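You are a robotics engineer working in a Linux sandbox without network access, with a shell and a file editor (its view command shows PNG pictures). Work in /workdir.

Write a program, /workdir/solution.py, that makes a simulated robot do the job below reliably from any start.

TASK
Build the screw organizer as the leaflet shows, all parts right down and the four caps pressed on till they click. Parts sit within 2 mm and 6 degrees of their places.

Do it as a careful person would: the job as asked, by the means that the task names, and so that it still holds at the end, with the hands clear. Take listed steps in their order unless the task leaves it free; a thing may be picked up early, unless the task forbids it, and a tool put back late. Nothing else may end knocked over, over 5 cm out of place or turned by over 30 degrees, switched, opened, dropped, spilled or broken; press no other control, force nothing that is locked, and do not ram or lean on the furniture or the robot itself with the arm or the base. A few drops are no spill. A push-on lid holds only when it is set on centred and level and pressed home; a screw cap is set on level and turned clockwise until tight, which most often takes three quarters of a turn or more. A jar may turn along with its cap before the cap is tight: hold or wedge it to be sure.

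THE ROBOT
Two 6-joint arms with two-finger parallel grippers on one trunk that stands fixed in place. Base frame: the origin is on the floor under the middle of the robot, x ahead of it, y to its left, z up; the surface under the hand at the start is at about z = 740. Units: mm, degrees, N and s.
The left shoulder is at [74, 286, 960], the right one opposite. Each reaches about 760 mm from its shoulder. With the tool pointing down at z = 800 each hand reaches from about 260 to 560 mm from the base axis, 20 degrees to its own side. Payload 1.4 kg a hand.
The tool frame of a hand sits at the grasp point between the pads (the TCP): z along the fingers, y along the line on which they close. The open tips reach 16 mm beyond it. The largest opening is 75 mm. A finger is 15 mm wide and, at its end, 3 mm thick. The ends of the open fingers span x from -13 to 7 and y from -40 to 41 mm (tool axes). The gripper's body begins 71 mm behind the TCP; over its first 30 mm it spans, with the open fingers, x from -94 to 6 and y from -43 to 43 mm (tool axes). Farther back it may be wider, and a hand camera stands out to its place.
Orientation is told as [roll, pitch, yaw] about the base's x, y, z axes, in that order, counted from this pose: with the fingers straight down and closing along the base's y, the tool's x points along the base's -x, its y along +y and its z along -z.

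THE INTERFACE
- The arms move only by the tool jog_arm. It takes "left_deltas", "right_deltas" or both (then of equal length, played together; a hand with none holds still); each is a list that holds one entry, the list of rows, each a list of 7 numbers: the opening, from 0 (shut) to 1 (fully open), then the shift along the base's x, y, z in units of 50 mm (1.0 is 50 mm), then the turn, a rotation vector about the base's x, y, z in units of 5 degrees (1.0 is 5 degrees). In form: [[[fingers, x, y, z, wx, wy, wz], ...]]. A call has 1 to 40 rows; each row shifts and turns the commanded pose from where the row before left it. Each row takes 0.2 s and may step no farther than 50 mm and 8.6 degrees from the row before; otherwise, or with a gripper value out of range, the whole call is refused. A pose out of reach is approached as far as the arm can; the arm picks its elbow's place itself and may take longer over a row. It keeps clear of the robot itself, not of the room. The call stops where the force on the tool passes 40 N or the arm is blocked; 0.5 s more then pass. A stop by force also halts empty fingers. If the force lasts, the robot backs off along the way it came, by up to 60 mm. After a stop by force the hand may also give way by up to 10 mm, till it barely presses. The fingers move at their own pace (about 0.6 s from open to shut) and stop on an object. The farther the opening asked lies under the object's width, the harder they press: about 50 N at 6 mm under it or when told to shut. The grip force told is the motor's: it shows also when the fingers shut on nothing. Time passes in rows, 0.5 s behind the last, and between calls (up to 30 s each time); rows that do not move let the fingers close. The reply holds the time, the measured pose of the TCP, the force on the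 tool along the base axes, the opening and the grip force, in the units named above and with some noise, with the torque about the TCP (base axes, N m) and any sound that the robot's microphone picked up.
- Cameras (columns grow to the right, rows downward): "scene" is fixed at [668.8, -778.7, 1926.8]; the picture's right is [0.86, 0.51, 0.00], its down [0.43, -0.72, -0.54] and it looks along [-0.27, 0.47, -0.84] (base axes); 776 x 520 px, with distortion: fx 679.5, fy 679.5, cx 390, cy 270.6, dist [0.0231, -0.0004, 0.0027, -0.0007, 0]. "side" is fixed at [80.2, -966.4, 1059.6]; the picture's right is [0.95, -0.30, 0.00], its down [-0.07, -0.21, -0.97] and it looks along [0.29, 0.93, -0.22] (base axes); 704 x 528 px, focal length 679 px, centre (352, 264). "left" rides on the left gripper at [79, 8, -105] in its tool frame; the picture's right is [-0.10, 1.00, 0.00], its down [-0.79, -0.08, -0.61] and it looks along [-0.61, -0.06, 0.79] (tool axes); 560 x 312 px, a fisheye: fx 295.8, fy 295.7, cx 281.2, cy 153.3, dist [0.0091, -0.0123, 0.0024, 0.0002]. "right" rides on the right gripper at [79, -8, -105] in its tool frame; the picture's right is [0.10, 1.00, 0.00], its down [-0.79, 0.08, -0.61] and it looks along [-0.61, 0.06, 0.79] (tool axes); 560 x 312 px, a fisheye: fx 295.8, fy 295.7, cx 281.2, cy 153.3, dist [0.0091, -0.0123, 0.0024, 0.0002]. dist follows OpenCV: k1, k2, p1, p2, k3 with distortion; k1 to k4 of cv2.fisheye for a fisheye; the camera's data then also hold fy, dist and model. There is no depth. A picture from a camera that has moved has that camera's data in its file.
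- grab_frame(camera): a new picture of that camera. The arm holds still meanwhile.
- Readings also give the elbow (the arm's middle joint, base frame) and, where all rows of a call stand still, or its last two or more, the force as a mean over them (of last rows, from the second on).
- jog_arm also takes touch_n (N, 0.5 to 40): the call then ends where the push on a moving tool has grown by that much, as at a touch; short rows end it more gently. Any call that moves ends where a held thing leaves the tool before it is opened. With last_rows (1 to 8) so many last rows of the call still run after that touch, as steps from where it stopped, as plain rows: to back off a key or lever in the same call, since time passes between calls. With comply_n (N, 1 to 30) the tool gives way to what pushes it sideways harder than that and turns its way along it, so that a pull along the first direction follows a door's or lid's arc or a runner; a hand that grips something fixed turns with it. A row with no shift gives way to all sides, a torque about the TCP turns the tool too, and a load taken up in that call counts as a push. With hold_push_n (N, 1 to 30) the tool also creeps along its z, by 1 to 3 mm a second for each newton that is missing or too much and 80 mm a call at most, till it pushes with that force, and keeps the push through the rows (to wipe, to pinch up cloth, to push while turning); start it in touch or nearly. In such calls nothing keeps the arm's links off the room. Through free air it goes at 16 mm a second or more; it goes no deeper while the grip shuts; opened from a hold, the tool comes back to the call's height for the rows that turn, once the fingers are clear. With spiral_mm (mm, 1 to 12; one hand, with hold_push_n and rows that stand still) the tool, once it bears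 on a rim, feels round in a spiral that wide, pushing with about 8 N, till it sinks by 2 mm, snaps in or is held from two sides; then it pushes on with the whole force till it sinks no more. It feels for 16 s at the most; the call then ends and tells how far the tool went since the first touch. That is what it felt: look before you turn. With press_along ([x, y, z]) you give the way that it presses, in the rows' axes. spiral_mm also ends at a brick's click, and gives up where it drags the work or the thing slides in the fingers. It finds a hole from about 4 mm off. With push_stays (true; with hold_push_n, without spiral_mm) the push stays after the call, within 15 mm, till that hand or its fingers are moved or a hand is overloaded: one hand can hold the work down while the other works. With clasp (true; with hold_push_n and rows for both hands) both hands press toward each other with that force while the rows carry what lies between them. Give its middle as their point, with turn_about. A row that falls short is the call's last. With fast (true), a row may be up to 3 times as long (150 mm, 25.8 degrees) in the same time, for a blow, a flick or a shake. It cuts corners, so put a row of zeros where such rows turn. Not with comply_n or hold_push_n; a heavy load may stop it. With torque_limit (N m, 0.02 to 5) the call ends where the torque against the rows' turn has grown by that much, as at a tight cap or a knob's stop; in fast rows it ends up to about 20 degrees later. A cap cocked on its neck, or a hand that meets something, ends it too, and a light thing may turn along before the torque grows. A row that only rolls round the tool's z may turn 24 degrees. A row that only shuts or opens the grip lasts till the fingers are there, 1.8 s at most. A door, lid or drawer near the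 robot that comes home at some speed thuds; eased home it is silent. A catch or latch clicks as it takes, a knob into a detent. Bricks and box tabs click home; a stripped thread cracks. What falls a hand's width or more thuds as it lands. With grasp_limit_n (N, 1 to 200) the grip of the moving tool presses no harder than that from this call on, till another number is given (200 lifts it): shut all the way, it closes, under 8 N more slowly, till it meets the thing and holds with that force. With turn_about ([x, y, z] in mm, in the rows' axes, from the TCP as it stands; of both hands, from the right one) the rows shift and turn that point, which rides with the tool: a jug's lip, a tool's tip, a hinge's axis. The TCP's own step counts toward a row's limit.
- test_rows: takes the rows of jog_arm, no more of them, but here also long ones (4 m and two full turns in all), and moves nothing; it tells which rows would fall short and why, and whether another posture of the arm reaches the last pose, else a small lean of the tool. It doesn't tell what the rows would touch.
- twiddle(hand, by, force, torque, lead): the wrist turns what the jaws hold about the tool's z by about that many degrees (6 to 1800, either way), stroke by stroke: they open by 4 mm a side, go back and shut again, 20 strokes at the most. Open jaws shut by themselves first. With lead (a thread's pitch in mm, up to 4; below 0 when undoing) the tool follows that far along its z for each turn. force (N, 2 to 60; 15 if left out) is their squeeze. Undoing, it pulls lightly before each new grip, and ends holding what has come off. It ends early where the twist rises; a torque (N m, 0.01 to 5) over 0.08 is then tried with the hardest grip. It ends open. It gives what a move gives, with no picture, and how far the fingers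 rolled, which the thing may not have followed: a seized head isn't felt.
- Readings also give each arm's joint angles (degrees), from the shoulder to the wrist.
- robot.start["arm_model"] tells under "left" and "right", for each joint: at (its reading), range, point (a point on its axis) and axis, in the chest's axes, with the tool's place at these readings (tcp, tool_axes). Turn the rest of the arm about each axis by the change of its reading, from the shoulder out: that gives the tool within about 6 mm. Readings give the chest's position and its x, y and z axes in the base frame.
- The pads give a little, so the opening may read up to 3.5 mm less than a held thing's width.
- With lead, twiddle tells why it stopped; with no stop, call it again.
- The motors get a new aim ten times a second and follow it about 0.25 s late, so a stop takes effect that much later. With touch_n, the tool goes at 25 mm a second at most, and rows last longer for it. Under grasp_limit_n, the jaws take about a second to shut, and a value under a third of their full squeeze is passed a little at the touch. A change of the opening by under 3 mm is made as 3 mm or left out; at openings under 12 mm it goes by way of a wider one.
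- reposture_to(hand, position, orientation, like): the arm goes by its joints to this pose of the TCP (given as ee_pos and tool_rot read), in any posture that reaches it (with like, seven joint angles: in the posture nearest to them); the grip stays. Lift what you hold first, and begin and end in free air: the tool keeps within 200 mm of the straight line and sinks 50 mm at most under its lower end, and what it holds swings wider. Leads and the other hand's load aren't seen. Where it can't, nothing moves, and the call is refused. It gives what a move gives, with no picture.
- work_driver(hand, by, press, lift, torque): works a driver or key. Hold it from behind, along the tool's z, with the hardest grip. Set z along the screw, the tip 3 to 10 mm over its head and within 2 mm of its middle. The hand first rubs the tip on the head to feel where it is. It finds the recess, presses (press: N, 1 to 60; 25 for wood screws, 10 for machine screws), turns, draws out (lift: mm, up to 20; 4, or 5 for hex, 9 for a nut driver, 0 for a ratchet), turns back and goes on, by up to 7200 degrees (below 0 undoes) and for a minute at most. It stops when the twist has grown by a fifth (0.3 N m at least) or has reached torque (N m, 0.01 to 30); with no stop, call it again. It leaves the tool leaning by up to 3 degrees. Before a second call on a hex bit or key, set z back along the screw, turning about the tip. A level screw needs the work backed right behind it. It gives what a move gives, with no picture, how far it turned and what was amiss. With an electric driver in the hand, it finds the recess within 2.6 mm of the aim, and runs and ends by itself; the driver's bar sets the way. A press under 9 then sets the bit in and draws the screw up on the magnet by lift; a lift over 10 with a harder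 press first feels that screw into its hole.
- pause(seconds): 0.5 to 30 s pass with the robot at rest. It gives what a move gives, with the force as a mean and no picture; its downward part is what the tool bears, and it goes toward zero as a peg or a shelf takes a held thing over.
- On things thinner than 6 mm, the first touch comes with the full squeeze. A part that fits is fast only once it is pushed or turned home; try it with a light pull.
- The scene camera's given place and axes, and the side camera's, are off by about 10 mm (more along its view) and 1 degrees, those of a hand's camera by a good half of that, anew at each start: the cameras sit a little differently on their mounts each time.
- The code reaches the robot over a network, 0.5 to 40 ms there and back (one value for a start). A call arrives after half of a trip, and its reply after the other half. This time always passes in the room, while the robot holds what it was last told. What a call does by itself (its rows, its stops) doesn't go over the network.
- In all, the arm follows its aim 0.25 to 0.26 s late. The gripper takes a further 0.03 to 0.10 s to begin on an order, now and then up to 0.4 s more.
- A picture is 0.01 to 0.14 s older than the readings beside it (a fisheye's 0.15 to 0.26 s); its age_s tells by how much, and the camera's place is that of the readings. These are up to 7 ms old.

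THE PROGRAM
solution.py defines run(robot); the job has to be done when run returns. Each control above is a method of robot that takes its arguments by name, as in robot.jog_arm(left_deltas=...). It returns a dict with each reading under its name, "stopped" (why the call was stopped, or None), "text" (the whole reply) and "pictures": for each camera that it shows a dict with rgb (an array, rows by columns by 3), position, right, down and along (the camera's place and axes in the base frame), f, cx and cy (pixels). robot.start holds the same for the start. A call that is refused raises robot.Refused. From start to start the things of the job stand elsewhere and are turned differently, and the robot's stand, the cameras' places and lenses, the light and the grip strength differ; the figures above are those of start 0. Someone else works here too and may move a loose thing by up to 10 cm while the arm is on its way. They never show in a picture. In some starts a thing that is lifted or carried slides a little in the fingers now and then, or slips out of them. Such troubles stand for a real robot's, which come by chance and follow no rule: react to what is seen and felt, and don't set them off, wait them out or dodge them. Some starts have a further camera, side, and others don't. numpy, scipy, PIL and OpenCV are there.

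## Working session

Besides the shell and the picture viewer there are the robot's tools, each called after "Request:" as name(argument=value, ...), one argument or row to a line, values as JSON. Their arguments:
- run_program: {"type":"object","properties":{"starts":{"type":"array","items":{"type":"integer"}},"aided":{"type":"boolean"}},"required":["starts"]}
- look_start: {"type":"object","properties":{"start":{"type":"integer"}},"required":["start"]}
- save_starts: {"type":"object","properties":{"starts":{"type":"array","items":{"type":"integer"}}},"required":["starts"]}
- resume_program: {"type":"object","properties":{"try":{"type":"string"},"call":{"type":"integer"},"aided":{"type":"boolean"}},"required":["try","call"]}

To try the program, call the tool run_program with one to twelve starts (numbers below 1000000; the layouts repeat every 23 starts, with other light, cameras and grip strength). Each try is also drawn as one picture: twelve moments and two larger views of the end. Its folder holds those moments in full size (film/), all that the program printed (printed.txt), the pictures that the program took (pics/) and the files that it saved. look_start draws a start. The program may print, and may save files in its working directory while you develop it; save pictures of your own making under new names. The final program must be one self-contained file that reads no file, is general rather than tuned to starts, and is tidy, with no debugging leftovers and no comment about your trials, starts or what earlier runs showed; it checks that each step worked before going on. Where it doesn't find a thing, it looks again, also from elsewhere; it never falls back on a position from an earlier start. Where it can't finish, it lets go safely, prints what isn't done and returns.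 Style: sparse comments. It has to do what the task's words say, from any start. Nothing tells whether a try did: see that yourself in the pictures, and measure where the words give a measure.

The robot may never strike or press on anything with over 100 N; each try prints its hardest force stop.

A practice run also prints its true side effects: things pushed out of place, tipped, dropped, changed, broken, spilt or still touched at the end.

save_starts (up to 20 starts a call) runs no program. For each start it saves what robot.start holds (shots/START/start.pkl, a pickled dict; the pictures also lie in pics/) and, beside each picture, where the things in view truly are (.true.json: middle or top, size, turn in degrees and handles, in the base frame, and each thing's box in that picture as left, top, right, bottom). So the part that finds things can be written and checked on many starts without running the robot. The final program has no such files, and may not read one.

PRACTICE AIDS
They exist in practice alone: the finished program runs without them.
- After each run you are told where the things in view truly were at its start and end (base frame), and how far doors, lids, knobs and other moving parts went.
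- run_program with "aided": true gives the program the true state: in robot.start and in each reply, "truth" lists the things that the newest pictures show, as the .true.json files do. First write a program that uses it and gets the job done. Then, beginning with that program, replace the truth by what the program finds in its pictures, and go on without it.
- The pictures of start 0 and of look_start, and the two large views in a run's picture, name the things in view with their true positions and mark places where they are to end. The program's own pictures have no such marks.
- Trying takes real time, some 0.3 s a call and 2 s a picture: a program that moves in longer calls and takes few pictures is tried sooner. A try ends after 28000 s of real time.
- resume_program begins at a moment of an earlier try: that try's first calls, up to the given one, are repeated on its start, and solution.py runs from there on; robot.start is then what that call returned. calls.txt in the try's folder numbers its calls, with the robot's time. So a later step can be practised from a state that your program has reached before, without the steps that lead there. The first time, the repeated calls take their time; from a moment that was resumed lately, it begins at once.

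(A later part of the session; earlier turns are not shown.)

```bash
cd /workdir && cat src/c_vision.py
```

```text
# ---------------------------------------------------------------- pictures

ALBEDO = np.array([[180, 176, 170], [84, 96, 86], [200, 176, 128], [165, 95, 58], [128, 86, 66], [25, 25, 26],
                   [130, 125, 120]], float)
# Log red over green, log green over blue and log green of each material, against those of lit pine.
LIT = np.array([[-.07, -.18, .05], [-.16, -.13, -.55], [0, 0, .1], [.29, .16, -.3], [.2, .01, -.6], [-.11, -.24, -1.1]])
SHADED = np.array([[-.04, -.12, -.8], [-.15, -.1, -1.4], [.08, .2, -1], [.42, .42, -1.4], [.3, .18, -1.7], [-.08, -.2, -3]])
TINT_SD = np.array([0.04, 0.06, 0.2])
GAMMA, EDGE_SHRINK = 1.6, 0.2


def sample(image, pixels):
    pixels = np.asarray(pixels, np.float32)
    flat = pixels.reshape(-1, 2)
    flat = np.vstack([flat, np.zeros((256 - len(flat) % 256, 2), np.float32)]).reshape(-1, 256, 2)
    out = cv2.remap(image, flat, None, cv2.INTER_LINEAR, borderMode=cv2.BORDER_REPLICATE)
    return out.reshape((-1,) + image.shape[2:])[:pixels.size // 2].reshape(pixels.shape[:-1] + image.shape[2:])


class View:
    """A picture with its lens. T is the camera's pose; robot holds the arms' bodies in the camera's frame."""

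    def __init__(self, picture):
        rgb = np.float32(picture['rgb'][..., :3])
        self.size = np.array(rgb.shape[1::-1])
        self.f = np.array([picture['f'], picture.get('fy', picture['f'])], float)
        self.c = np.array([picture['cx'], picture['cy']], float)
        self.fisheye = picture.get('model') == 'fisheye'
        self.k = np.r_[np.asarray(picture.get('dist', []), float), np.zeros(5)][:5]
        self.T = self.told = frame(picture['down'], picture['along'], picture['position'])
        self.robot, self.placed = [], True
        grey = rgb[::4, ::4].mean(2)
        self.smooth = cv2.GaussianBlur(rgb, (0, 0), 0.6) * np.float32(120 / np.percentile(grey, 68))
        self.cast = np.array([0.13, 0.25, 5.0])

    def _bend(self, xy):
        r2 = (xy ** 2).sum(-1, keepdims=True)
        k = self.k
        if self.fisheye:
            return xy * (1 + r2 * (k[0] + r2 * (k[1] + r2 * (k[2] + r2 * k[3]))))
        r2 = np.minimum(r2, 2.0)
        return xy * (1 + r2 * (k[0] + r2 * (k[1] + r2 * k[4])) + 2 * (xy @ k[[3, 2]])[..., None]) + r2 * k[[3, 2]]

    def project(self, points, T=None):
        p = move(inv(self.T if T is None else T), points)
        if self.fisheye:
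            r = norm(p[..., :2], keepdims=True) + 1e-9
            xy = p[..., :2] / r * np.minimum(np.arctan2(r, p[..., 2:]), 1.5)
        else:
            xy = p[..., :2] / np.maximum(p[..., 2:], 1e-3)
        return self._bend(xy) * self.f + self.c

    def rays(self, pixels):
        goal = (pixels - self.c) / self.f
        xy = goal.copy()
        for _ in range(4):
            xy += goal - self._bend(xy)
        if self.fisheye:
            r = norm(xy, keepdims=True) + 1e-9
            d = np.concatenate([xy / r * np.sin(r), np.cos(r)], -1)
        else:
            d = unit(np.concatenate([xy, np.ones_like(xy[..., :1])], -1))
        return d @ self.T[:3, :3].T

    def shows(self, pixels, margin=2):
        return ((pixels >= margin) & (pixels <= self.size - 1 - margin)).all(-1)

    @property
    def eye(self):
        return self.T[:3, 3]

    @property
    def blockers(self):
        return [Body(b.solid, self.T @ b.T) for b in self.robot]

    @blockers.setter
    def blockers(self, bodies):
        self.robot = [Body(b.solid, inv(self.T) @ b.T) for b in bodies]

    def doubt(self, cov):
        """How many pixels the picture may be off for a covariance of the camera's pose."""
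        points = self.eye + 300 * self.rays(self.size * grid((0.2, 0.8), (0.2, 0.6)))
        moved = self.project(points, nudge(self.T, np.linalg.cholesky(cov).T)) - self.project(points)
        return np.sqrt((moved ** 2).sum(0).mean())

    def hits(self, bodies, pixels):
        return Hits(list(bodies) + self.blockers, self.eye, self.rays(pixels))

    def tint(self, pixels):
        r, g, b = np.moveaxis(np.log(sample(self.smooth, pixels) + 4), -1, 0)
        return np.stack([r - g, g - b, g], -1) - self.cast

    def tune(self, bodies):
        """Takes the colour cast and exposure from the upward faces of what is known to be in view."""
        pixels = grid(*[np.arange(4, n, 10) for n in self.size])
        hits = self.hits(bodies, pixels)
        ok = (hits.material <= PINE) & (hits.normal[:, 2] > 0.9) & ~hits.recess
        if ok.sum() > 15:
            self.cast = self.cast + np.median(self.tint(pixels[ok]) - LIT[hits.material[ok]], 0) + [0, 0, 0.1]

    def odds(self, pixels):
        """How well the colour at each pixel fits each material."""
        tint = np.float32(self.tint(pixels) / TINT_SD)
        fits = np.full(tint.shape[:-1] + (UNKNOWN + 1,), 0.005, np.float32)
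        for m, (lit, way) in enumerate(zip(np.float32(LIT / TINT_SD), np.float32((SHADED - LIT) / TINT_SD))):
            off = tint - lit
            off -= np.clip(off @ way / (way @ way), 0, 1)[..., None] * way
            fits[..., m] = (1 + (off * off).sum(-1) / 6) ** -4
        return fits / fits.sum(-1, keepdims=True)


# ---------------------------------------------------------------- fitting models to picture edges

class Outline:
    """The visible edges of some bodies in one view, each point with the picture's edges found across it.

    share is a point's weight: those on one edge have a part of their error in common.
    """

    def __init__(self, view, bodies, others, pivot, reach, spacing):
        rows = []
        for k, body in enumerate(bodies):
            near = max(norm(move(body.T, body.solid.centre) - view.eye) - body.solid.radius, 60)
            p, w, r, s, e = (a[body.solid.edges[2] < view.f[0] / near / spacing * 1.3] for a in body.solid.edges)
            rows.append((move(body.T, p), w @ body.T[:3, :3].T, r, s, e + 1000 * k, np.full(len(p), k)))
        P, ways, ranks, soft, edge, owner = map(np.concatenate, zip(*rows))
        u = view.project(P)
        along = view.project(P + ways * 0.1) - u
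        keep = view.shows(u, 4) & (ranks < norm(along) * 10 / spacing)
        P, u, along, owner, soft, edge = (a[keep] for a in (P, u, unit(along), owner, soft, edge))
        n = along[:, ::-1] * [1, -1]
        beside = np.vstack([u - 0.4 * n, u + 0.4 * n])
        hits = view.hits(list(bodies) + list(others), beside)
        off_face = ((view.eye + view.rays(beside) * hits.depth[:, None] - np.vstack([P, P])) * hits.normal).sum(1)
        up = hits.normal[:, 2]
        light = (0.68 + np.where(up > 0, 0.32, 0.25) * up) * np.where(hits.recess, 0.62, 1)
        colour, material, depth, body, normal = (a.reshape((2, len(P)) + a.shape[1:]) for a in (
            ALBEDO[hits.material] * light[:, None], hits.material, hits.depth, hits.body, hits.normal))
        distance = norm(P - view.eye)
        slack = 0.5 + 5 * distance / view.f[0]
        own = ((abs(depth - distance) < slack) | (abs(off_face).reshape(2, -1) < 0.05)) & (body == owner)
        black = bodies[0].solid.adds[0].material == BLACK
        keep = own.any(0) & (own | (depth > distance - slack)).all(0) & ((material == BLACK).sum(0) == black)
        keep &= ~(own.all(0) & (soft | ((normal[0] * normal[1]).sum(1) > 0.9) & (colour[0] == colour[1]).all(1)))
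        self.points, self.pixels, self.normals = P[keep], u[keep], n[keep]
        self.material, self.contrast = material[:, keep], (colour[1] - colour[0])[keep]
        self.border = self.material[0] != self.material[1]
        self.sure = black | self.border & (self.material != UNKNOWN).all(0)
        self.share = np.where(self.border, 1, 0.5) / (1 + 0.3 * np.bincount(edge[keep])[edge[keep]])
        self.slope = np.stack([((view.project(self.points + 0.1 * a) - self.pixels) * self.normals).sum(1) * 10
                               for a in (X, Y, Z)], 1)
        self.J = self.about(pivot)
        self._search(view, reach)
        self.offset += EDGE_SHRINK * (own[0, keep].astype(int) - own[1, keep])[:, None] * (not black)

    def about(self, pivot):
        """Pixels across the edge for a shift of the bodies and a turn about the pivot."""
        return np.hstack([self.slope, np.cross(self.points - pivot, self.slope)])

    def _search(self, view, reach):
        s = np.arange(-reach - 2, reach + 2.01, 0.5)
        u, n = self.pixels[:, None], self.normals[:, None]
        line = u + s[:, None] * n
        profile = sum(sample(view.smooth, line + k * n[..., ::-1] * [1, -1]) for k in (-1.2, 0, 1.2)) / 3
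        if reach <= 5:
            level = profile.mean(1, keepdims=True) + 1
            profile = level * (profile / level) ** GAMMA / GAMMA
        step, grey = profile[:, 3:] - profile[:, :-3], unit(profile[:, 3:] + profile[:, :-3])
        s = (s[3:] + s[:-3]) / 2
        light = (step * grey).sum(-1, keepdims=True) * grey
        step = light + (step - light) * np.float32(np.where(self.border, 3, 1))[:, None, None]
        against = np.einsum('nsc,nc->ns', step - 0.4 * self.border[:, None, None] * light, self.contrast) < 0
        r = norm(step) * ~(against & (self.sure | ~self.border & (norm(self.contrast) > 25))[:, None])
        peak = (r[:, 1:-1] > r[:, :-2]) & (r[:, 1:-1] >= r[:, 2:]) & view.shows(line[:, 2:-3], 2)
        strength = np.where(peak, r[:, 1:-1], 0)
        best = np.argsort(-strength, 1)[:, :2 + int(reach) // 5]
        rows = np.arange(len(r))[:, None]
        a, b, c = r[rows, best], r[rows, best + 1], r[rows, best + 2]
        self.offset = s[best + 1] + np.clip(0.25 * (a - c) / np.minimum(a - 2 * b + c, -1e-6), -0.5, 0.5)
        strength = strength[rows, best]
        self.weight = np.clip((strength - 4) / 12, 0, 1) * np.where(self.sure, 1, 0.6)[:, None]
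        self.weight *= np.sqrt(np.maximum(strength, 0) / np.maximum(strength[:, :1], 1))
        for material, k in zip(self.material, (-2.2, 2.2)):
            odds = view.odds(u + (self.offset[..., None] + k) * n)[rows[:, 0], :, material]
            self.weight *= np.where(material[:, None] == UNKNOWN, 1, np.minimum(0.3 + 3 * odds, 1))

    def match(self, d, sigma):
        """For a model shift d: each point's nearest picture edge and how far it is trusted."""
        w = self.weight * np.exp(-0.5 * ((self.offset - (self.J @ d)[:, None]) / sigma) ** 2)
        total = w.sum(1)
        return (w * self.offset).sum(1) / (total + 1e-9), total / (total + 0.12)

    def support(self, ds, sigma):
        moved = np.float32(self.J @ ds.T)
        best = np.zeros_like(moved)
        for o, w in zip(np.float32(self.offset.T), np.float32(self.weight.T)):
            np.maximum(best, w[:, None] * np.maximum(1 - ((moved - o[:, None]) / (2 * sigma)) ** 2, 0), out=best)
        return best.sum(0)


def settle(outlines, prior, cov, sigmas, d):
    """Robust least squares for one pose change; returns it with the information from the edges."""
    pull = np.linalg.inv(cov)
    for sigma in sigmas:
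        H, g = np.zeros_like(cov), np.zeros_like(d)
        for o in outlines:
            target, w = o.match(d, sigma)
            w = w * o.share * 2.5 / sigma ** 2
            H += o.J.T @ (o.J * w[:, None])
            g += o.J.T @ (w * target)
        d = np.linalg.solve(H + pull, g + pull @ prior)
    return d, H


class Fit:
    """A pose refined from the prior (T, cov). outline(T, reach) gives the edges; each stage is a reach in pixels."""

    def __init__(self, prior, cov, outline, stages, tries=0, start=None):
        T = prior if start is None else start
        if tries:
            T = nudge(T, self._rough(outline(T, stages[0]), cov, stages[0], tries))
            stages = stages[1:]
        for reach in stages:
            outlines = outline(T, reach)
            fine = max(reach / 10, 0.6)
            d, self.information = settle(outlines, gap(prior, T), cov,
                                         [*np.geomspace(max(reach / 2.5, 0.8), fine, 6), fine, fine], np.zeros(6))
            T = nudge(T, d)
        self.T = T
        self.cov = np.linalg.inv(self.information + np.linalg.inv(cov))
        found = np.concatenate([o.match(d, 0.8)[1] for o in outlines])
        sure = np.concatenate([o.sure for o in outlines])
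        self.count, self.quality = sure.sum(), found[sure].sum() / (sure.sum() + 5)
        self.score = (found - np.where(sure, 0.45, 0.2)).sum()

    @staticmethod
    def _rough(outlines, cov, reach, tries):
        sigma = max(reach / 11, 1)
        ds = RANDOM.normal(size=(tries, 6)) @ np.linalg.cholesky(cov).T
        ds = ds[np.argsort(-sum(o.support(ds, sigma) for o in outlines))[:2 + tries // 200]]
        ds = np.array([settle(outlines, np.zeros(6), cov, sigma * np.geomspace(1.5, 0.5, 7), d)[0] for d in ds])
        return ds[np.argmax(sum(o.support(ds, sigma / 2) for o in outlines))]


def fit_camera(view, prior, cov, bodies, others, stages, tries=0, start=None):
    def outline(T, reach):
        view.T = T
        o = Outline(view, bodies, others, view.eye, reach, 3 + reach / 5)
        o.J = -o.J
        return [o]

    fit = Fit(prior, cov, outline, stages, tries, start)
    view.T, view.cov = fit.T, fit.cov
    return fit


def fit_bodies(build, T, cov, views, others, stages, tries=0):
    """Fits the pose T of whatever build(T) gives."""
    def outline(T, reach):
        return [Outline(view, build(T), others, T[:3, 3], reach, 2 + reach / 8) for view in views]

    return Fit(T, cov, outline, stages, tries)


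def fit_part(solid, *args):
    return fit_bodies(lambda T: [Body(solid, T)], *args)


def lever(origin, point):
    """How a pose change told about an origin is told about another point."""
    L = np.eye(6)
    L[:3, 3:] = np.cross(np.eye(3), point - origin).T
    return L


class Bundle:
    """Fits some bodies together with the cameras that see them; the first body rides with the first camera.

    Each body comes with a pivot, the pose expected of it and the covariance of that about the pivot.
    """

    def __init__(self, bodies, pivots, expected, covs, views, others):
        self.bodies, self.pivots, self.expected, self.views, self.others = bodies, pivots, expected, views, others
        self.prior = block_diag(*covs, *[view.cov for view in views])
        self.count = len(bodies)

    def change(self, k, point):
        """How the unknowns move the body k, told about a point."""
        J = np.zeros((6, len(self.prior) // 6, 6))
        J[:, k] = lever(self.pivots[k], point)
        if k == 0:
            J[:, self.count] = lever(self.views[0].eye, point)
        return J.reshape(6, -1)

    def outlines(self, reach):
        found = []
        for (k, body), (j, view) in itertools.product(enumerate(self.bodies), enumerate(self.views)):
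            o = Outline(view, [body], [b for b in self.bodies if b is not body] + self.others, view.eye, reach, 2.2)
            J = o.J @ self.change(k, view.eye)
            J[:, 6 * (self.count + j):][:, :6] -= o.J
            o.J, o.body = J, k
            found.append(o)
        return found

    def foresee(self):
        """The covariance that pictures from these views would leave."""
        H = sum(o.J.T @ (o.J * (5 * o.share * np.where(o.sure, 1, 0.4))[:, None]) for o in self.outlines(1))
        return np.linalg.inv(H + np.linalg.inv(self.prior))

    def fit(self):
        """Moves bodies and cameras to their best poses; gives each body's share of edges found."""
        wanted = np.concatenate([np.linalg.solve(lever(pivot, body.T[:3, 3]), gap(T, body.T))
                                 for body, pivot, T in zip(self.bodies, self.pivots, self.expected)] + [np.zeros(6)] * len(self.views))
        for reach in (4, 2.5):
            outlines = self.outlines(reach)
            d, H = settle(outlines, wanted, self.prior, [*np.geomspace(reach / 2.5, 0.6, 5), 0.6], 0 * wanted)
            wanted = wanted - d
            for k, body in enumerate(self.bodies):
                body.T = nudge(body.T, self.change(k, body.T[:3, 3]) @ d)
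            for view, step in zip(self.views, d.reshape(-1, 6)[self.count:]):
                view.T = nudge(view.T, step)
        self.cov = np.linalg.inv(H + np.linalg.inv(self.prior))
        found = np.array([(o.body, o.match(d, 0.8)[1][o.sure].sum(), o.sure.sum()) for o in outlines])
        return np.bincount(found[:, 0].astype(int), found[:, 1]) / (np.bincount(found[:, 0].astype(int), found[:, 2]) + 5)


def stages_for(pixels):
    """Search reaches and the number of trial poses for a doubt of so many pixels."""
    reach = float(np.clip(3 * pixels + 2.5, 3, 45))
    return [reach] + [r for r in (12, 5, 2.5) if r < reach * 0.7 or r < 3], int(reach * 40) if reach > 7 else 0
```

```bash
cd /workdir && cat src/d_arm.py src/e_scene.py
```

```text
# ---------------------------------------------------------------- arm kinematics

SHOULDER, UPPER, FORE, KINK, WRIST = 20.0, 264.0, 252.2, 13.76 * DEG, 74.0
TCP_IN_WRIST = np.array([44.0, 0, 166.2])
TABLE_HEIGHT = 740


class Chain:
    """Six joints: swing, shoulder, elbow, wrist pitch, wrist lean and tool roll (radians, robot's base frame)."""

    def __init__(self, model, chest, side):
        self.root = np.array([*np.add(model['point'][0], chest)[:2], model['point'][1][2] + chest[2]])
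        self.sign, self.zero = np.array([side, 1, 1, 1, side, side]), np.array([0, 0, 0, 0, 90, 0])
        ends = (np.delete(np.array(model['range']), 2, 0).T - self.zero) * self.sign * DEG
        self.low, self.high = ends.min(0), ends.max(0)
        self.low[4], self.high[4] = -84 * DEG, 84 * DEG

    def links(self, q, stretch=np.zeros(6)):
        """Frames of the upper arm, the forearm, the wrist and the tool."""
        a, b, c, d, e, f = np.moveaxis(np.asarray(q) / DEG, -1, 0)
        upper = pose(self.root) @ turn(Z, a) @ shift(X, SHOULDER + stretch[..., 0]) @ turn(Y, b)
        fore = upper @ shift(Z, UPPER + stretch[..., 1]) @ turn(Y, c - KINK / DEG)
        wrist = fore @ shift(Z, FORE + stretch[..., 2]) @ turn(Y, d + KINK / DEG) @ pose(WRIST * Z + stretch[..., 3:])
        return upper, fore, wrist, wrist @ turn(X, e) @ turn(Z, f) @ pose(TCP_IN_WRIST)

    def tool(self, q):
        return self.links(q)[3]

    def solve(self, T):
        R = T[..., :3, :3]
        w = T[..., :3, 3] - R @ TCP_IN_WRIST - self.root
        swing = np.arctan2(w[..., 1], w[..., 0])
        c, s = np.cos(swing)[..., None], np.sin(swing)[..., None]
        out, across, up = c * R[..., 0, :] + s * R[..., 1, :], c * R[..., 1, :] - s * R[..., 0, :], R[..., 2, :]
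        pitch = np.arctan2(out[..., 2], up[..., 2]) % (2 * np.pi)
        r, z = norm(w[..., :2]) - SHOULDER - WRIST * np.sin(pitch), w[..., 2] - WRIST * np.cos(pitch)
        bend = np.arccos(np.clip((r * r + z * z - UPPER ** 2 - FORE ** 2) / (2 * UPPER * FORE), -1, 1))
        shoulder = np.arctan2(r, z) - np.arctan2(FORE * np.sin(bend), UPPER + FORE * np.cos(bend))
        return np.stack([swing, shoulder, bend + KINK, pitch - shoulder - bend - KINK,
                         -np.arcsin(np.clip(across[..., 2], -1, 1)), np.arctan2(across[..., 0], across[..., 1])], -1)

    def room(self, q):
        """Degrees left to the nearest joint limit or to a nearly straight elbow."""
        return np.minimum(np.minimum(q - self.low, self.high - q).min(-1), (q[..., 2] - KINK - 10 * DEG) / 2) / DEG

    @staticmethod
    def load(q):
        """About what gravity puts on each joint, in N m."""
        pitch = q[..., 1:4].sum(-1)
        wrist = np.sin(pitch) * (1.05 + 0.71 * np.cos(q[..., 4]))
        elbow = wrist + 5.7 * np.sin(q[..., 1] + q[..., 2] - KINK)
        none = np.zeros_like(pitch)
        return np.stack([none, elbow + 9.45 * np.sin(q[..., 1]), elbow, wrist, 0.71 * np.sin(q[..., 4]) * np.cos(pitch), none], -1)


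def read_pose(reply, hand):
    T = pose(reply[hand + '_ee_pos'])
    T[:3, :3] = Rotation.from_euler('xyz', reply[hand + '_tool_rot'], degrees=True).as_matrix() * [-1, 1, -1]
    return T


class Calibration:
    """A Kalman filter for all that sets the true arm off from its readings, fed by its own camera.

    The rows of x: the stand, joint zeros, sag, play taken up by gravity, link lengths, the camera's mount,
    and joint errors that hold only near the present posture.
    """

    def __init__(self, chain, mount):
        self.chain, self.nominal_mount = chain, mount
        self.kit = pose([450, 0, TABLE_HEIGHT])
        lengths, angles = np.ones(6), np.full(6, DEG)
        both = np.r_[lengths[:3], angles[:3]]
        self.x = np.array([both * [0, 0, 0, 0, -.6, 0], 0 * angles, angles * [0, .055, .025, .08, .02, 0],
                           angles * [0, 0, 0, .16, .14, 0], 0 * lengths, 0 * both, 0 * angles])
        self.sd = np.array([both * [20, 20, 3, .4, .6, 1.2], angles * [.01, .7, .7, 2.2, 2.2, 2.6],
                            angles * [0, .03, .03, .08, .06, 0], angles * [0, 0, 0, .08, .08, 0], lengths,
                            both * [6, 6, 7, .6, .6, .7], angles * [.04, .03, .03, .08, .1, .06]])
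        self.P = np.diag(self.sd.ravel() ** 2)

    def _offsets(self, q, x):
        load = self.chain.load(q)
        return x[..., 1, :] + x[..., 2, :] * load + x[..., 3, :] * np.tanh(5 * load) + x[..., 6, :]

    def _stand(self, x):
        root = pose(self.chain.root)
        return inv(self.kit) @ nudge(root, x[..., 0, :]) @ inv(root)

    def links(self, q, x=None):
        x = self.x if x is None else x
        stand = self._stand(x)
        return [stand @ T for T in self.chain.links(q + self._offsets(q, x), x[..., 4, :])]

    def tool(self, q):
        return self.links(q)[3]

    def mount(self, x=None):
        return nudge(self.nominal_mount, (self.x if x is None else x)[..., 5, :])

    def rough(self, T):
        """Joint angles for tool poses, good to a millimetre or two."""
        q = self.chain.solve(inv(self._stand(self.x)) @ T)
        return q - self._offsets(q, self.x)

    def solve(self, T):
        aim, q = T, self.rough(T)
        for _ in range(3):
            aim = nudge(aim, gap(T, self.tool(q)))
            q = self.rough(aim)
        return q

    def predict(self, measure):
        """A pose as a function of the state: its value, covariance and Jacobian."""
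        steps = np.maximum(self.sd.ravel(), 1e-6) * 1e-3
        poses = measure(self.x + np.vstack([0 * steps, np.diag(steps)]).reshape(-1, *self.x.shape))
        J = (gap(poses[1:], poses[0]) / steps[:, None]).T
        cov = J @ self.P @ J.T
        return poses[0], cov + np.diag(np.diag(cov)) * 0.05 ** 2 + spread(0.12, 0.02), J

    def update(self, T, cov, J, fit):
        pull = np.linalg.inv(cov)
        gain = self.P @ J.T @ pull
        self.x = self.x + (gain @ gap(fit.T, T)).reshape(self.x.shape)
        self.P = self.P - gain @ (cov - fit.cov) @ gain.T
        self.P = (self.P + self.P.T) / 2

    def drift(self, travel):
        keep = np.ones_like(self.x)
        keep[6] = 0.9 * np.exp(-abs(travel) / (8 * DEG))
        self.x = self.x * keep
        keep = keep.ravel()
        self.P = self.P * np.outer(keep, keep) + np.diag((1 - keep ** 2 + 0.002 ** 2) * self.sd.ravel() ** 2)


# ---------------------------------------------------------------- driving one arm

PLAY = np.array([.18, .07, .035, .05, .1, .08]) * DEG
FRICTION = np.array([.34, .18, .9, .75, .75, .7]) * DEG
FRICTION_PER_LOAD = np.array([0, .115, 0, 0, 0, 0]) * DEG
BIAS = np.array([0, -.17, -.14, 0, 0, 0]) * DEG
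BIAS_PER_LOAD = np.array([0, 0, 0, 0, -.5, 0]) * DEG
LAG = np.array([.06, .06, .06, .18, .14, .14])
PULSE_YIELD = np.array([.4, .55, .55, .5, .55, .5])
PULSE_SCATTER = np.array([.1, .22, .22, .07, .06, .06]) * DEG
STIFFNESS = np.array([80, 80, 80, 10, 10, 10])
SHOULDER_JOINT = np.eye(6)[1]
ROW_S, ROW_MM, ROW_DEG = 0.2, 48, 8.3


PULSES = []


class Arm:
    """Joint-space control through jog_arm.

    read is what the motors tell, q the links' angles behind the play, and aim what was commanded. To move a
    joint, its aim is set past its friction; at rest the aim lies where friction holds the joint fast.
    """

    def __init__(self, robot, hand):
        start = robot.start
        self.robot, self.hand, self.side = robot, hand, 1 if hand == 'left' else -1
        self.chain = Chain(start['arm_model'][hand], start['chest position'], -self.side)
        self.lens = View(start['pictures'][hand])
        self.model = Calibration(self.chain, inv(read_pose(start, hand)) @ self.lens.told)
        self.read = self._motors(start)
        self.q, self.aim = self.read.copy(), self.read.copy()
        self.bias, self.friction = BIAS.copy(), FRICTION.copy()
        self.opening = self.asked = min(start[hand + '_opening'], FULL_OPEN)
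        self.part = self.grip = self.width = self.other = None
        self.sounds, self.aim_known = '', True

    @property
    def tool(self):
        return self.model.tool(self.q)

    @property
    def gape(self):
        return max(self.opening, self.asked)

    def bodies(self, q=None):
        links = self.model.links(self.q if q is None else q)
        return gripper(links[3], self.opening, FINGER_SEEN) + [Body(s, T) for s, T in zip(LINKS, links)]

    def points(self, q, opening):
        """Points on the fingers, on the rest of the hand with the wrist, and on the arm, at postures q."""
        upper, fore, wrist, tool = self.model.links(q)
        return (move(tool, finger_points(opening)),
                np.concatenate([move(tool, PALM.skin(12)), move(wrist, LINKS[2].skin(24))], -2),
                np.concatenate([move(upper, LINKS[0].skin(36)), move(fore, LINKS[1].skin(36))], -2))

    def _motors(self, reply):
        """The motors' angles that agree best with the rounded pose and joint readings."""
        T = read_pose(reply, self.hand)
        q = self.chain.solve(T)
        joints = (np.delete(reply[self.hand + '_joint angles'], 2) - self.chain.zero) * self.chain.sign * DEG
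        J = slopes(lambda q: gap(self.chain.tool(q), T) / np.repeat([1, DEG], 3), q) * DEG
        return q + np.linalg.solve(J.T @ J + np.eye(6), np.clip(joints - q, -0.3 * DEG, 0.3 * DEG))

    def take(self, read, path=()):
        """Takes a new reading, reached by way of the given motor angles."""
        before = self.q
        for row in [*path, read]:
            self.q = np.clip(self.q, row - PLAY, row + PLAY)
        self.read = read
        if len(path):
            self.model.drift(self.q - before)
        if self.part is not None:
            self.part.T = self.tool @ self.grip

    def _lead(self, q, way):
        """How far the aim lies from the motors' angles q while they move that way, or rest (way 0)."""
        load = self.chain.load(q)
        return self.bias + BIAS_PER_LOAD * load + way * (self.friction + FRICTION_PER_LOAD * abs(load))

    def _learn(self, missing, way, rate):
        missing = np.clip(missing, -0.6 * DEG, 0.6 * DEG) * rate
        self.bias = np.clip(self.bias + 0.7 * missing, BIAS - DEG, BIAS + DEG)
        self.friction = np.clip(self.friction + 0.3 * missing * way, 0.65 * FRICTION - 0.1 * DEG, FRICTION + 0.4 * DEG)

    def send(self, aims, **options):
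        """Commands a list of joint aims, one to a row, splitting rows that are too long. Gives the new reading."""
        rows, last = [], self.aim
        for aim in np.clip(aims, self.chain.low + 0.01, self.chain.high - 0.01):
            mm, degrees = apart(self.chain.tool(aim), self.chain.tool(last))
            n = int(max(mm / ROW_MM, degrees / ROW_DEG)) + 1
            rows += list(last + np.outer(np.arange(1, n + 1) / n, aim - last))
            last = aim
        self.sounds = ''
        for k in range(0, len(rows), 40):
            poses = self.chain.tool(np.array([self.aim] + rows[k:k + 40]))
            steps = gap(poses[1:], poses[:-1]) / np.repeat([50, 5 * DEG], 3)
            deltas = [[[float(self.asked / FULL_OPEN), *step] for step in steps.tolist()]]
            reply = self.robot.jog_arm(**{self.hand + '_deltas': deltas}, **options)
            self.aim = rows[k:k + 40][-1]
            self.sounds += reply['text']
            for arm in (self, self.other):
                arm.opening = reply[arm.hand + '_opening']
            self.other.take(self.other._motors(reply))
            self.force = np.array(reply.get(self.hand + '_mean force', reply[self.hand + '_ft_force']))
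            extra = [l for l in reply['text'].split('\n') if not l.startswith(('left_', 'right_', 'chest', 'time_s')) and 'joints allow' not in l]
            if extra: note('TEXT', self.hand, extra)
            if reply['stopped'] or 'short by' in reply['text']:
                self.aim, self.aim_known = self._motors(reply), False
                self.take(self.aim, [self.aim])
                raise Trouble(f'the {self.hand} arm was stopped: {reply["stopped"] or "out of reach"}')
        return self._motors(reply)

    def regain(self):
        """After a stop, the robot's aim is not the one that was sent; in free air it is set anew."""
        T = self.chain.tool(self.read)
        angles = Rotation.from_matrix(T[:3, :3] * [-1, 1, -1]).as_euler('xyz', degrees=True)
        try:
            reply = self.robot.reposture_to(hand=self.hand, position=T[:3, 3].tolist(), orientation=angles.tolist())
        except self.robot.Refused:
            return
        self.aim, self.aim_known, self.bias = self.read, True, BIAS.copy()
        self.take(self._motors(reply))

    def follow(self, path, free=True, **options):
        """Moves the links along joint angles, one to a row. Unless free, the tool may meet something."""
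        path = np.where(abs(np.asarray(path) - self.q).max(0) < 0.1 * DEG, self.q, path)
        steps = np.diff(np.vstack([self.q, path]), axis=0)
        ways = np.array(list(itertools.accumulate(np.sign(steps.round(7)), lambda old, new: np.where(new, new, old))))
        motors = np.where(ways, path + ways * PLAY, self.read)
        aims = motors + self._lead(path, ways) + LAG / ROW_S * np.vstack([steps[1:] + steps[:-1], 0 * steps[:1]]) / 2
        far = (abs(motors - self.read).max(0) > 0.6 * DEG) & free
        read = self.send([*aims, aims[-1], aims[-1]] + [motors[-1] + self._lead(path[-1], 0)] * free, **options)
        self._learn(far * (motors[-1] - read), ways[-1], 0.45)
        self.take(read, np.where(far, motors + read - motors[-1], read))

    def travel(self, waypoints, **options):
        """A smooth move through joint waypoints."""
        dense = interpolate([self.q, *waypoints], 1.0)
        tool = self.chain.tool(dense)
        mm, degrees = apart(tool[1:], tool[:-1])
        rows = np.r_[0, np.cumsum(np.max([mm / 40, degrees / 7.5, abs(np.diff(dense, axis=0)).max(1) / (9 * DEG)], 0))]
        self.follow(resample(dense, rows, ease(int(rows[-1] + 2.5)) * rows[-1]), **options)

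    def line(self, T, speed=50, free=True):
        """A straight move of the tool to the pose T."""
        d = gap(T, self.tool)
        n = int(max(norm(d[:3]) / speed, norm(d[3:]) / DEG / 15) / ROW_S + 2.5)
        self.follow(self.model.solve(nudge(self.tool, np.outer(ease(n), d))), free)

    def pulse(self, step):
        """A small step of some joints, by a short push past their friction."""
        way, before = np.sign(step), self.read
        wanted = np.where(way, self.q + step + way * PLAY - before, 0)
        push = before + self._lead(before, way) + wanted / PULSE_YIELD
        read = self.send([push, push, before + wanted + self._lead(before, 0)])
        stuck = (read - before) * way < 0.03 * DEG
        PULSES.append((self.hand, before, step, wanted, push, read, self.bias, self.friction))
        self._learn(abs(way) * (wanted + before - read) / PULSE_YIELD + stuck * way * 0.15 * DEG, way, 0.55)
        self.take(read, [read])

    def trim(self, errors, tries=8):
        """Small steps of as few joints as will do, until all errors(tool pose) are under 1."""
        for _ in range(tries):
            error = errors(self.tool)
            if abs(error).max() < 1:
                return True
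            A, options = slopes(lambda q: errors(self.model.tool(q)), self.q), []
            for use in grid(*[(0, 1)] * 6)[1:]:
                step = -np.linalg.solve((A * use).T @ (A * use) + np.eye(6) / DEG ** 2, (A * use).T @ error)
                scatter = norm(A.T) * use * (PULSE_SCATTER + 0.2 * abs(step))
                options.append((norm(A @ step + error) ** 2 + scatter @ scatter, step))
            step = min(options, key=lambda option: option[0])[1]
            if abs(step).max() > 0.9 * DEG:
                self.follow(self.q + np.outer(ease(3), step))
            else:
                self.pulse(step)
            note('   trim', error, step / DEG)
        return abs(errors(self.tool)).max() < 1

    def reach(self, T, speed=50):
        """A straight move that ends within about a millimetre and a degree."""
        self.line(T, speed)
        self.trim(lambda tool: gap(tool, T) / np.repeat([0.9, DEG], 3), 4)

    def dip(self, angle, free):
        """Lowers or raises the tool by the shoulder alone, while friction holds all other joints still."""
        self.follow(self.q + np.outer(ease(5), angle * SHOULDER_JOINT), free)

    def press(self, force, point, rows=3):
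        """Pushes with a force through a point, by setting the aim as far off as the joints' springs need."""
        local = move(inv(self.tool), point)
        give = slopes(lambda q: move(self.model.tool(q), local[None])[:, 0], self.q).T @ force / 1000 / STIFFNESS
        aim = self.read + give + self._lead(self.read, np.clip(give / (0.5 * DEG), -1, 1))
        self.take(self.send([*(self.aim + np.outer(np.arange(1, rows + 1) / rows, aim - self.aim)), aim, aim]))

    def rest(self, rows=1):
        aim = self.read + self._lead(self.read, 0)
        self.take(self.send(self.aim + np.outer(np.arange(1, rows + 1) / rows, aim - self.aim)))

    def set_fingers(self, opening, **options):
        self.asked = float(np.clip(opening, 0, FULL_OPEN))
        self.take(self.send([self.aim] * 2, **options))


def slopes(function, q):
    values = function(q + np.vstack([np.zeros(6), np.eye(6) * 1e-4]))
    return (values[1:] - values[0]).T / 1e-4


def ease(n):
    """Fractions of a move at the ends of n rows, slow at the start and slower at the end."""
    speed = np.minimum(np.minimum((np.arange(n) + 1) / 2, (np.arange(n, 0, -1) - 0.4) / 2.6), 1)
    return np.cumsum(speed) / speed.sum()


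def resample(path, marks, at):
    return np.stack([np.interp(at, marks, column) for column in np.transpose(path)], 1)


def interpolate(waypoints, degrees):
    lengths = abs(np.diff(waypoints, axis=0)).max(1) / DEG + 1e-6
    marks = np.r_[0, np.cumsum(lengths)]
    return resample(waypoints, marks, np.union1d(np.arange(0, marks[-1], degrees), marks))


# ---------------------------------------------------------------- what is where

def match_kit(view, bodies, yaws, reach):
    """Slides a drawing of the kit over the picture as laid onto the table. Gives the score and the kit's offset."""
    step, weights, start = 5, np.array([3, 2, 0.6]), view.T
    sizes = np.array([135, 435])
    best = -1, np.eye(4)
    for yaw in yaws:
        view.T = turn(Z, -yaw) @ start
        xs, ys = (np.arange(-n, n + 1, step) for n in sizes)
        material = Hits(bodies, view.eye, unit(grid(xs, ys, [20]) - view.eye)).material
        drawing = np.float32(LIT[np.where(material == UNKNOWN, TABLE, material)] * weights).reshape(len(xs), -1, 3)
        xs, ys = (np.arange(-n, n + 1, step) for n in sizes + reach)
        pixels = view.project(grid(xs, ys, [20]))
        seen = view.shows(pixels) & (Hits(view.blockers, view.eye, unit(grid(xs, ys, [20]) - view.eye)).body < 0)
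        laid = np.clip(view.tint(pixels), -1.2, 1.2) * weights
        laid, seen = np.float32(laid * seen[:, None]).reshape(len(xs), -1, 3), np.float32(seen).reshape(len(xs), -1)

        def total(a, b):
            return cv2.matchTemplate(a, np.ascontiguousarray(b), cv2.TM_CCORR)

        ones = np.ones(drawing.shape[:2], np.float32)
        n = total(seen, ones) + 1
        a = np.stack([total(np.ascontiguousarray(laid[..., c]), ones) for c in range(3)], -1)
        b = np.stack([total(seen, drawing[..., c]) for c in range(3)], -1)
        score = (total(laid, drawing) - (a * b).sum(-1) / n) / np.sqrt(
            (total((laid ** 2).sum(-1), ones) - (a * a).sum(-1) / n + 50)
            * (total(seen, (drawing ** 2).sum(-1)) - (b * b).sum(-1) / n + 50))
        i, j = np.unravel_index(score.argmax(), score.shape)
        if score[i, j] > best[0]:
            best = score[i, j], turn(Z, yaw) @ pose([i * step - reach, j * step - reach, 0])
    view.T = start
    return best


class Trouble(Exception):
    """A step did not work."""


class Scene:
    """The arms, the parts and the cameras, all placed in the kit's frame."""

    def __init__(self, robot):
        self.robot = robot
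        self.arms = [Arm(robot, hand) for hand in ('left', 'right')]
        self.arms[0].other, self.arms[1].other = self.arms[::-1]
        self.parts = [Part(kind, T) for kind in ORDER for T in kind.stock or [None] * len(kind.sites)]
        self.mounts, self.placings = {}, {}

    @property
    def kit(self):
        return self.arms[0].model.kit

    def bodies(self, *but):
        return KIT + [p for p in self.parts if p.T is not None and p not in but]

    def _landmarks(self):
        """What a camera is placed by, and what may hide it."""
        loose = [p for p in self.parts if p.T is not None and (p.fails or not p.kind.stock or p.held) and p.site is None]
        return self.bodies(*loose), loose

    def _grab(self, name):
        view = View(self.robot.grab_frame(camera=name)['pictures'][name])
        view.name = name
        return view

    def _put(self, view, T):
        view.T = T
        view.blockers = self.arms[0].bodies() + self.arms[1].bodies()

    def find_kit(self):
        """Finds the kit in the fixed cameras' pictures, and those cameras by the kit."""
        marks, _ = self._landmarks()
        for name in ('scene', 'side'):
            if name not in self.robot.start['pictures'] or name in self.mounts:
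                continue
            view = self._grab(name)
            self._put(view, inv(self.kit) @ view.told)
            score, offset = match_kit(view, marks, range(-30, 31, 5), 80 if self.mounts else 350)
            view.T = inv(offset) @ view.T
            view.tune(marks)
            L = lever(np.zeros(3), view.eye)
            cov = L @ spread(6, (1, 1, 2.5)) @ L.T + spread((10, 10, 15), 0.05)
            if fit_camera(view, view.T, cov, marks, [], (14, 6, 3, 2), 600).quality > 0.42 and score > 0.4:
                if not self.mounts:
                    self.arms[0].model.kit = self.arms[1].model.kit = self.kit @ offset
                self.mounts[name] = view.T
        return bool(self.mounts)

    def shoot(self, *cameras):
        """New pictures from hands or named fixed cameras, each with its camera placed."""
        views = [self._grab(getattr(camera, 'hand', camera)) for camera in cameras]
        for camera, view in zip(cameras, views):
            if isinstance(camera, Arm):
                self._place(camera, view)
            else:
                self._put(view, self.mounts[camera])
                view.tune(self.bodies())
        return views

    def _place(self, arm, view):
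        model, (marks, loose) = arm.model, self._landmarks()
        read, T = self.placings.get(arm, (np.inf, None))
        if abs(arm.read - read).max() < 0.01 * DEG:
            self._put(view, T)
            view.tune(marks + loose)
            return
        view.T = arm.tool @ model.mount()
        if arm.part is None:
            self._fit_fingers(arm, view)
        T, cov, J = model.predict(lambda x: model.links(arm.q, x)[3] @ model.mount(x))
        self._put(view, T)
        view.tune(marks + loose)
        doubt = view.doubt(cov)
        starts = [(T, doubt)]
        if doubt > 10:
            starts += [(inv(match_kit(view, marks, range(-6, 7, 3), 60)[1]) @ T, 8), (T, doubt / 2)]
        view.fit = max((fit_camera(view, T, cov, marks, loose, *stages_for(pixels), start) for start, pixels in starts),
                       key=lambda fit: fit.score)
        view.T, view.placed = view.fit.T, view.fit.quality > 0.42 and view.fit.count > 25 * min(doubt, 10)
        if view.placed:
            model.update(T, cov, J, view.fit)
            note('    cam', arm.hand, gap(view.T, T) / np.repeat([1, DEG], 3), 'q %.2f n %d' % (view.fit.quality, view.fit.count))
            self.placings[arm] = arm.read, view.T
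            arm.take(arm.read)
            view.tune(marks + loose)
        else:
            note('    cam LOST', arm.hand, 'q %.2f n %d' % (view.fit.quality, view.fit.count))
            view.T = T

    def _fit_fingers(self, arm, view):
        """Refines the camera's place on the hand by the fingers' outline."""
        T, cov, J = arm.model.predict(lambda x: view.T @ inv(arm.model.mount(x)))
        doubt = np.sqrt(np.trace(cov[:3, :3])) * 1.5
        if doubt > 0.6 and abs(arm.opening - arm.asked) < 2:
            cov = cov + spread(0.5, 0.3)
            fit = fit_bodies(lambda T: gripper(T, min(arm.asked, 74.4), FINGER_SEEN)[:2], T, cov, [view], self.bodies(),
                             *stages_for(doubt + 1))
            if fit.quality > 0.5:
                arm.model.update(T, cov, J, fit)
```

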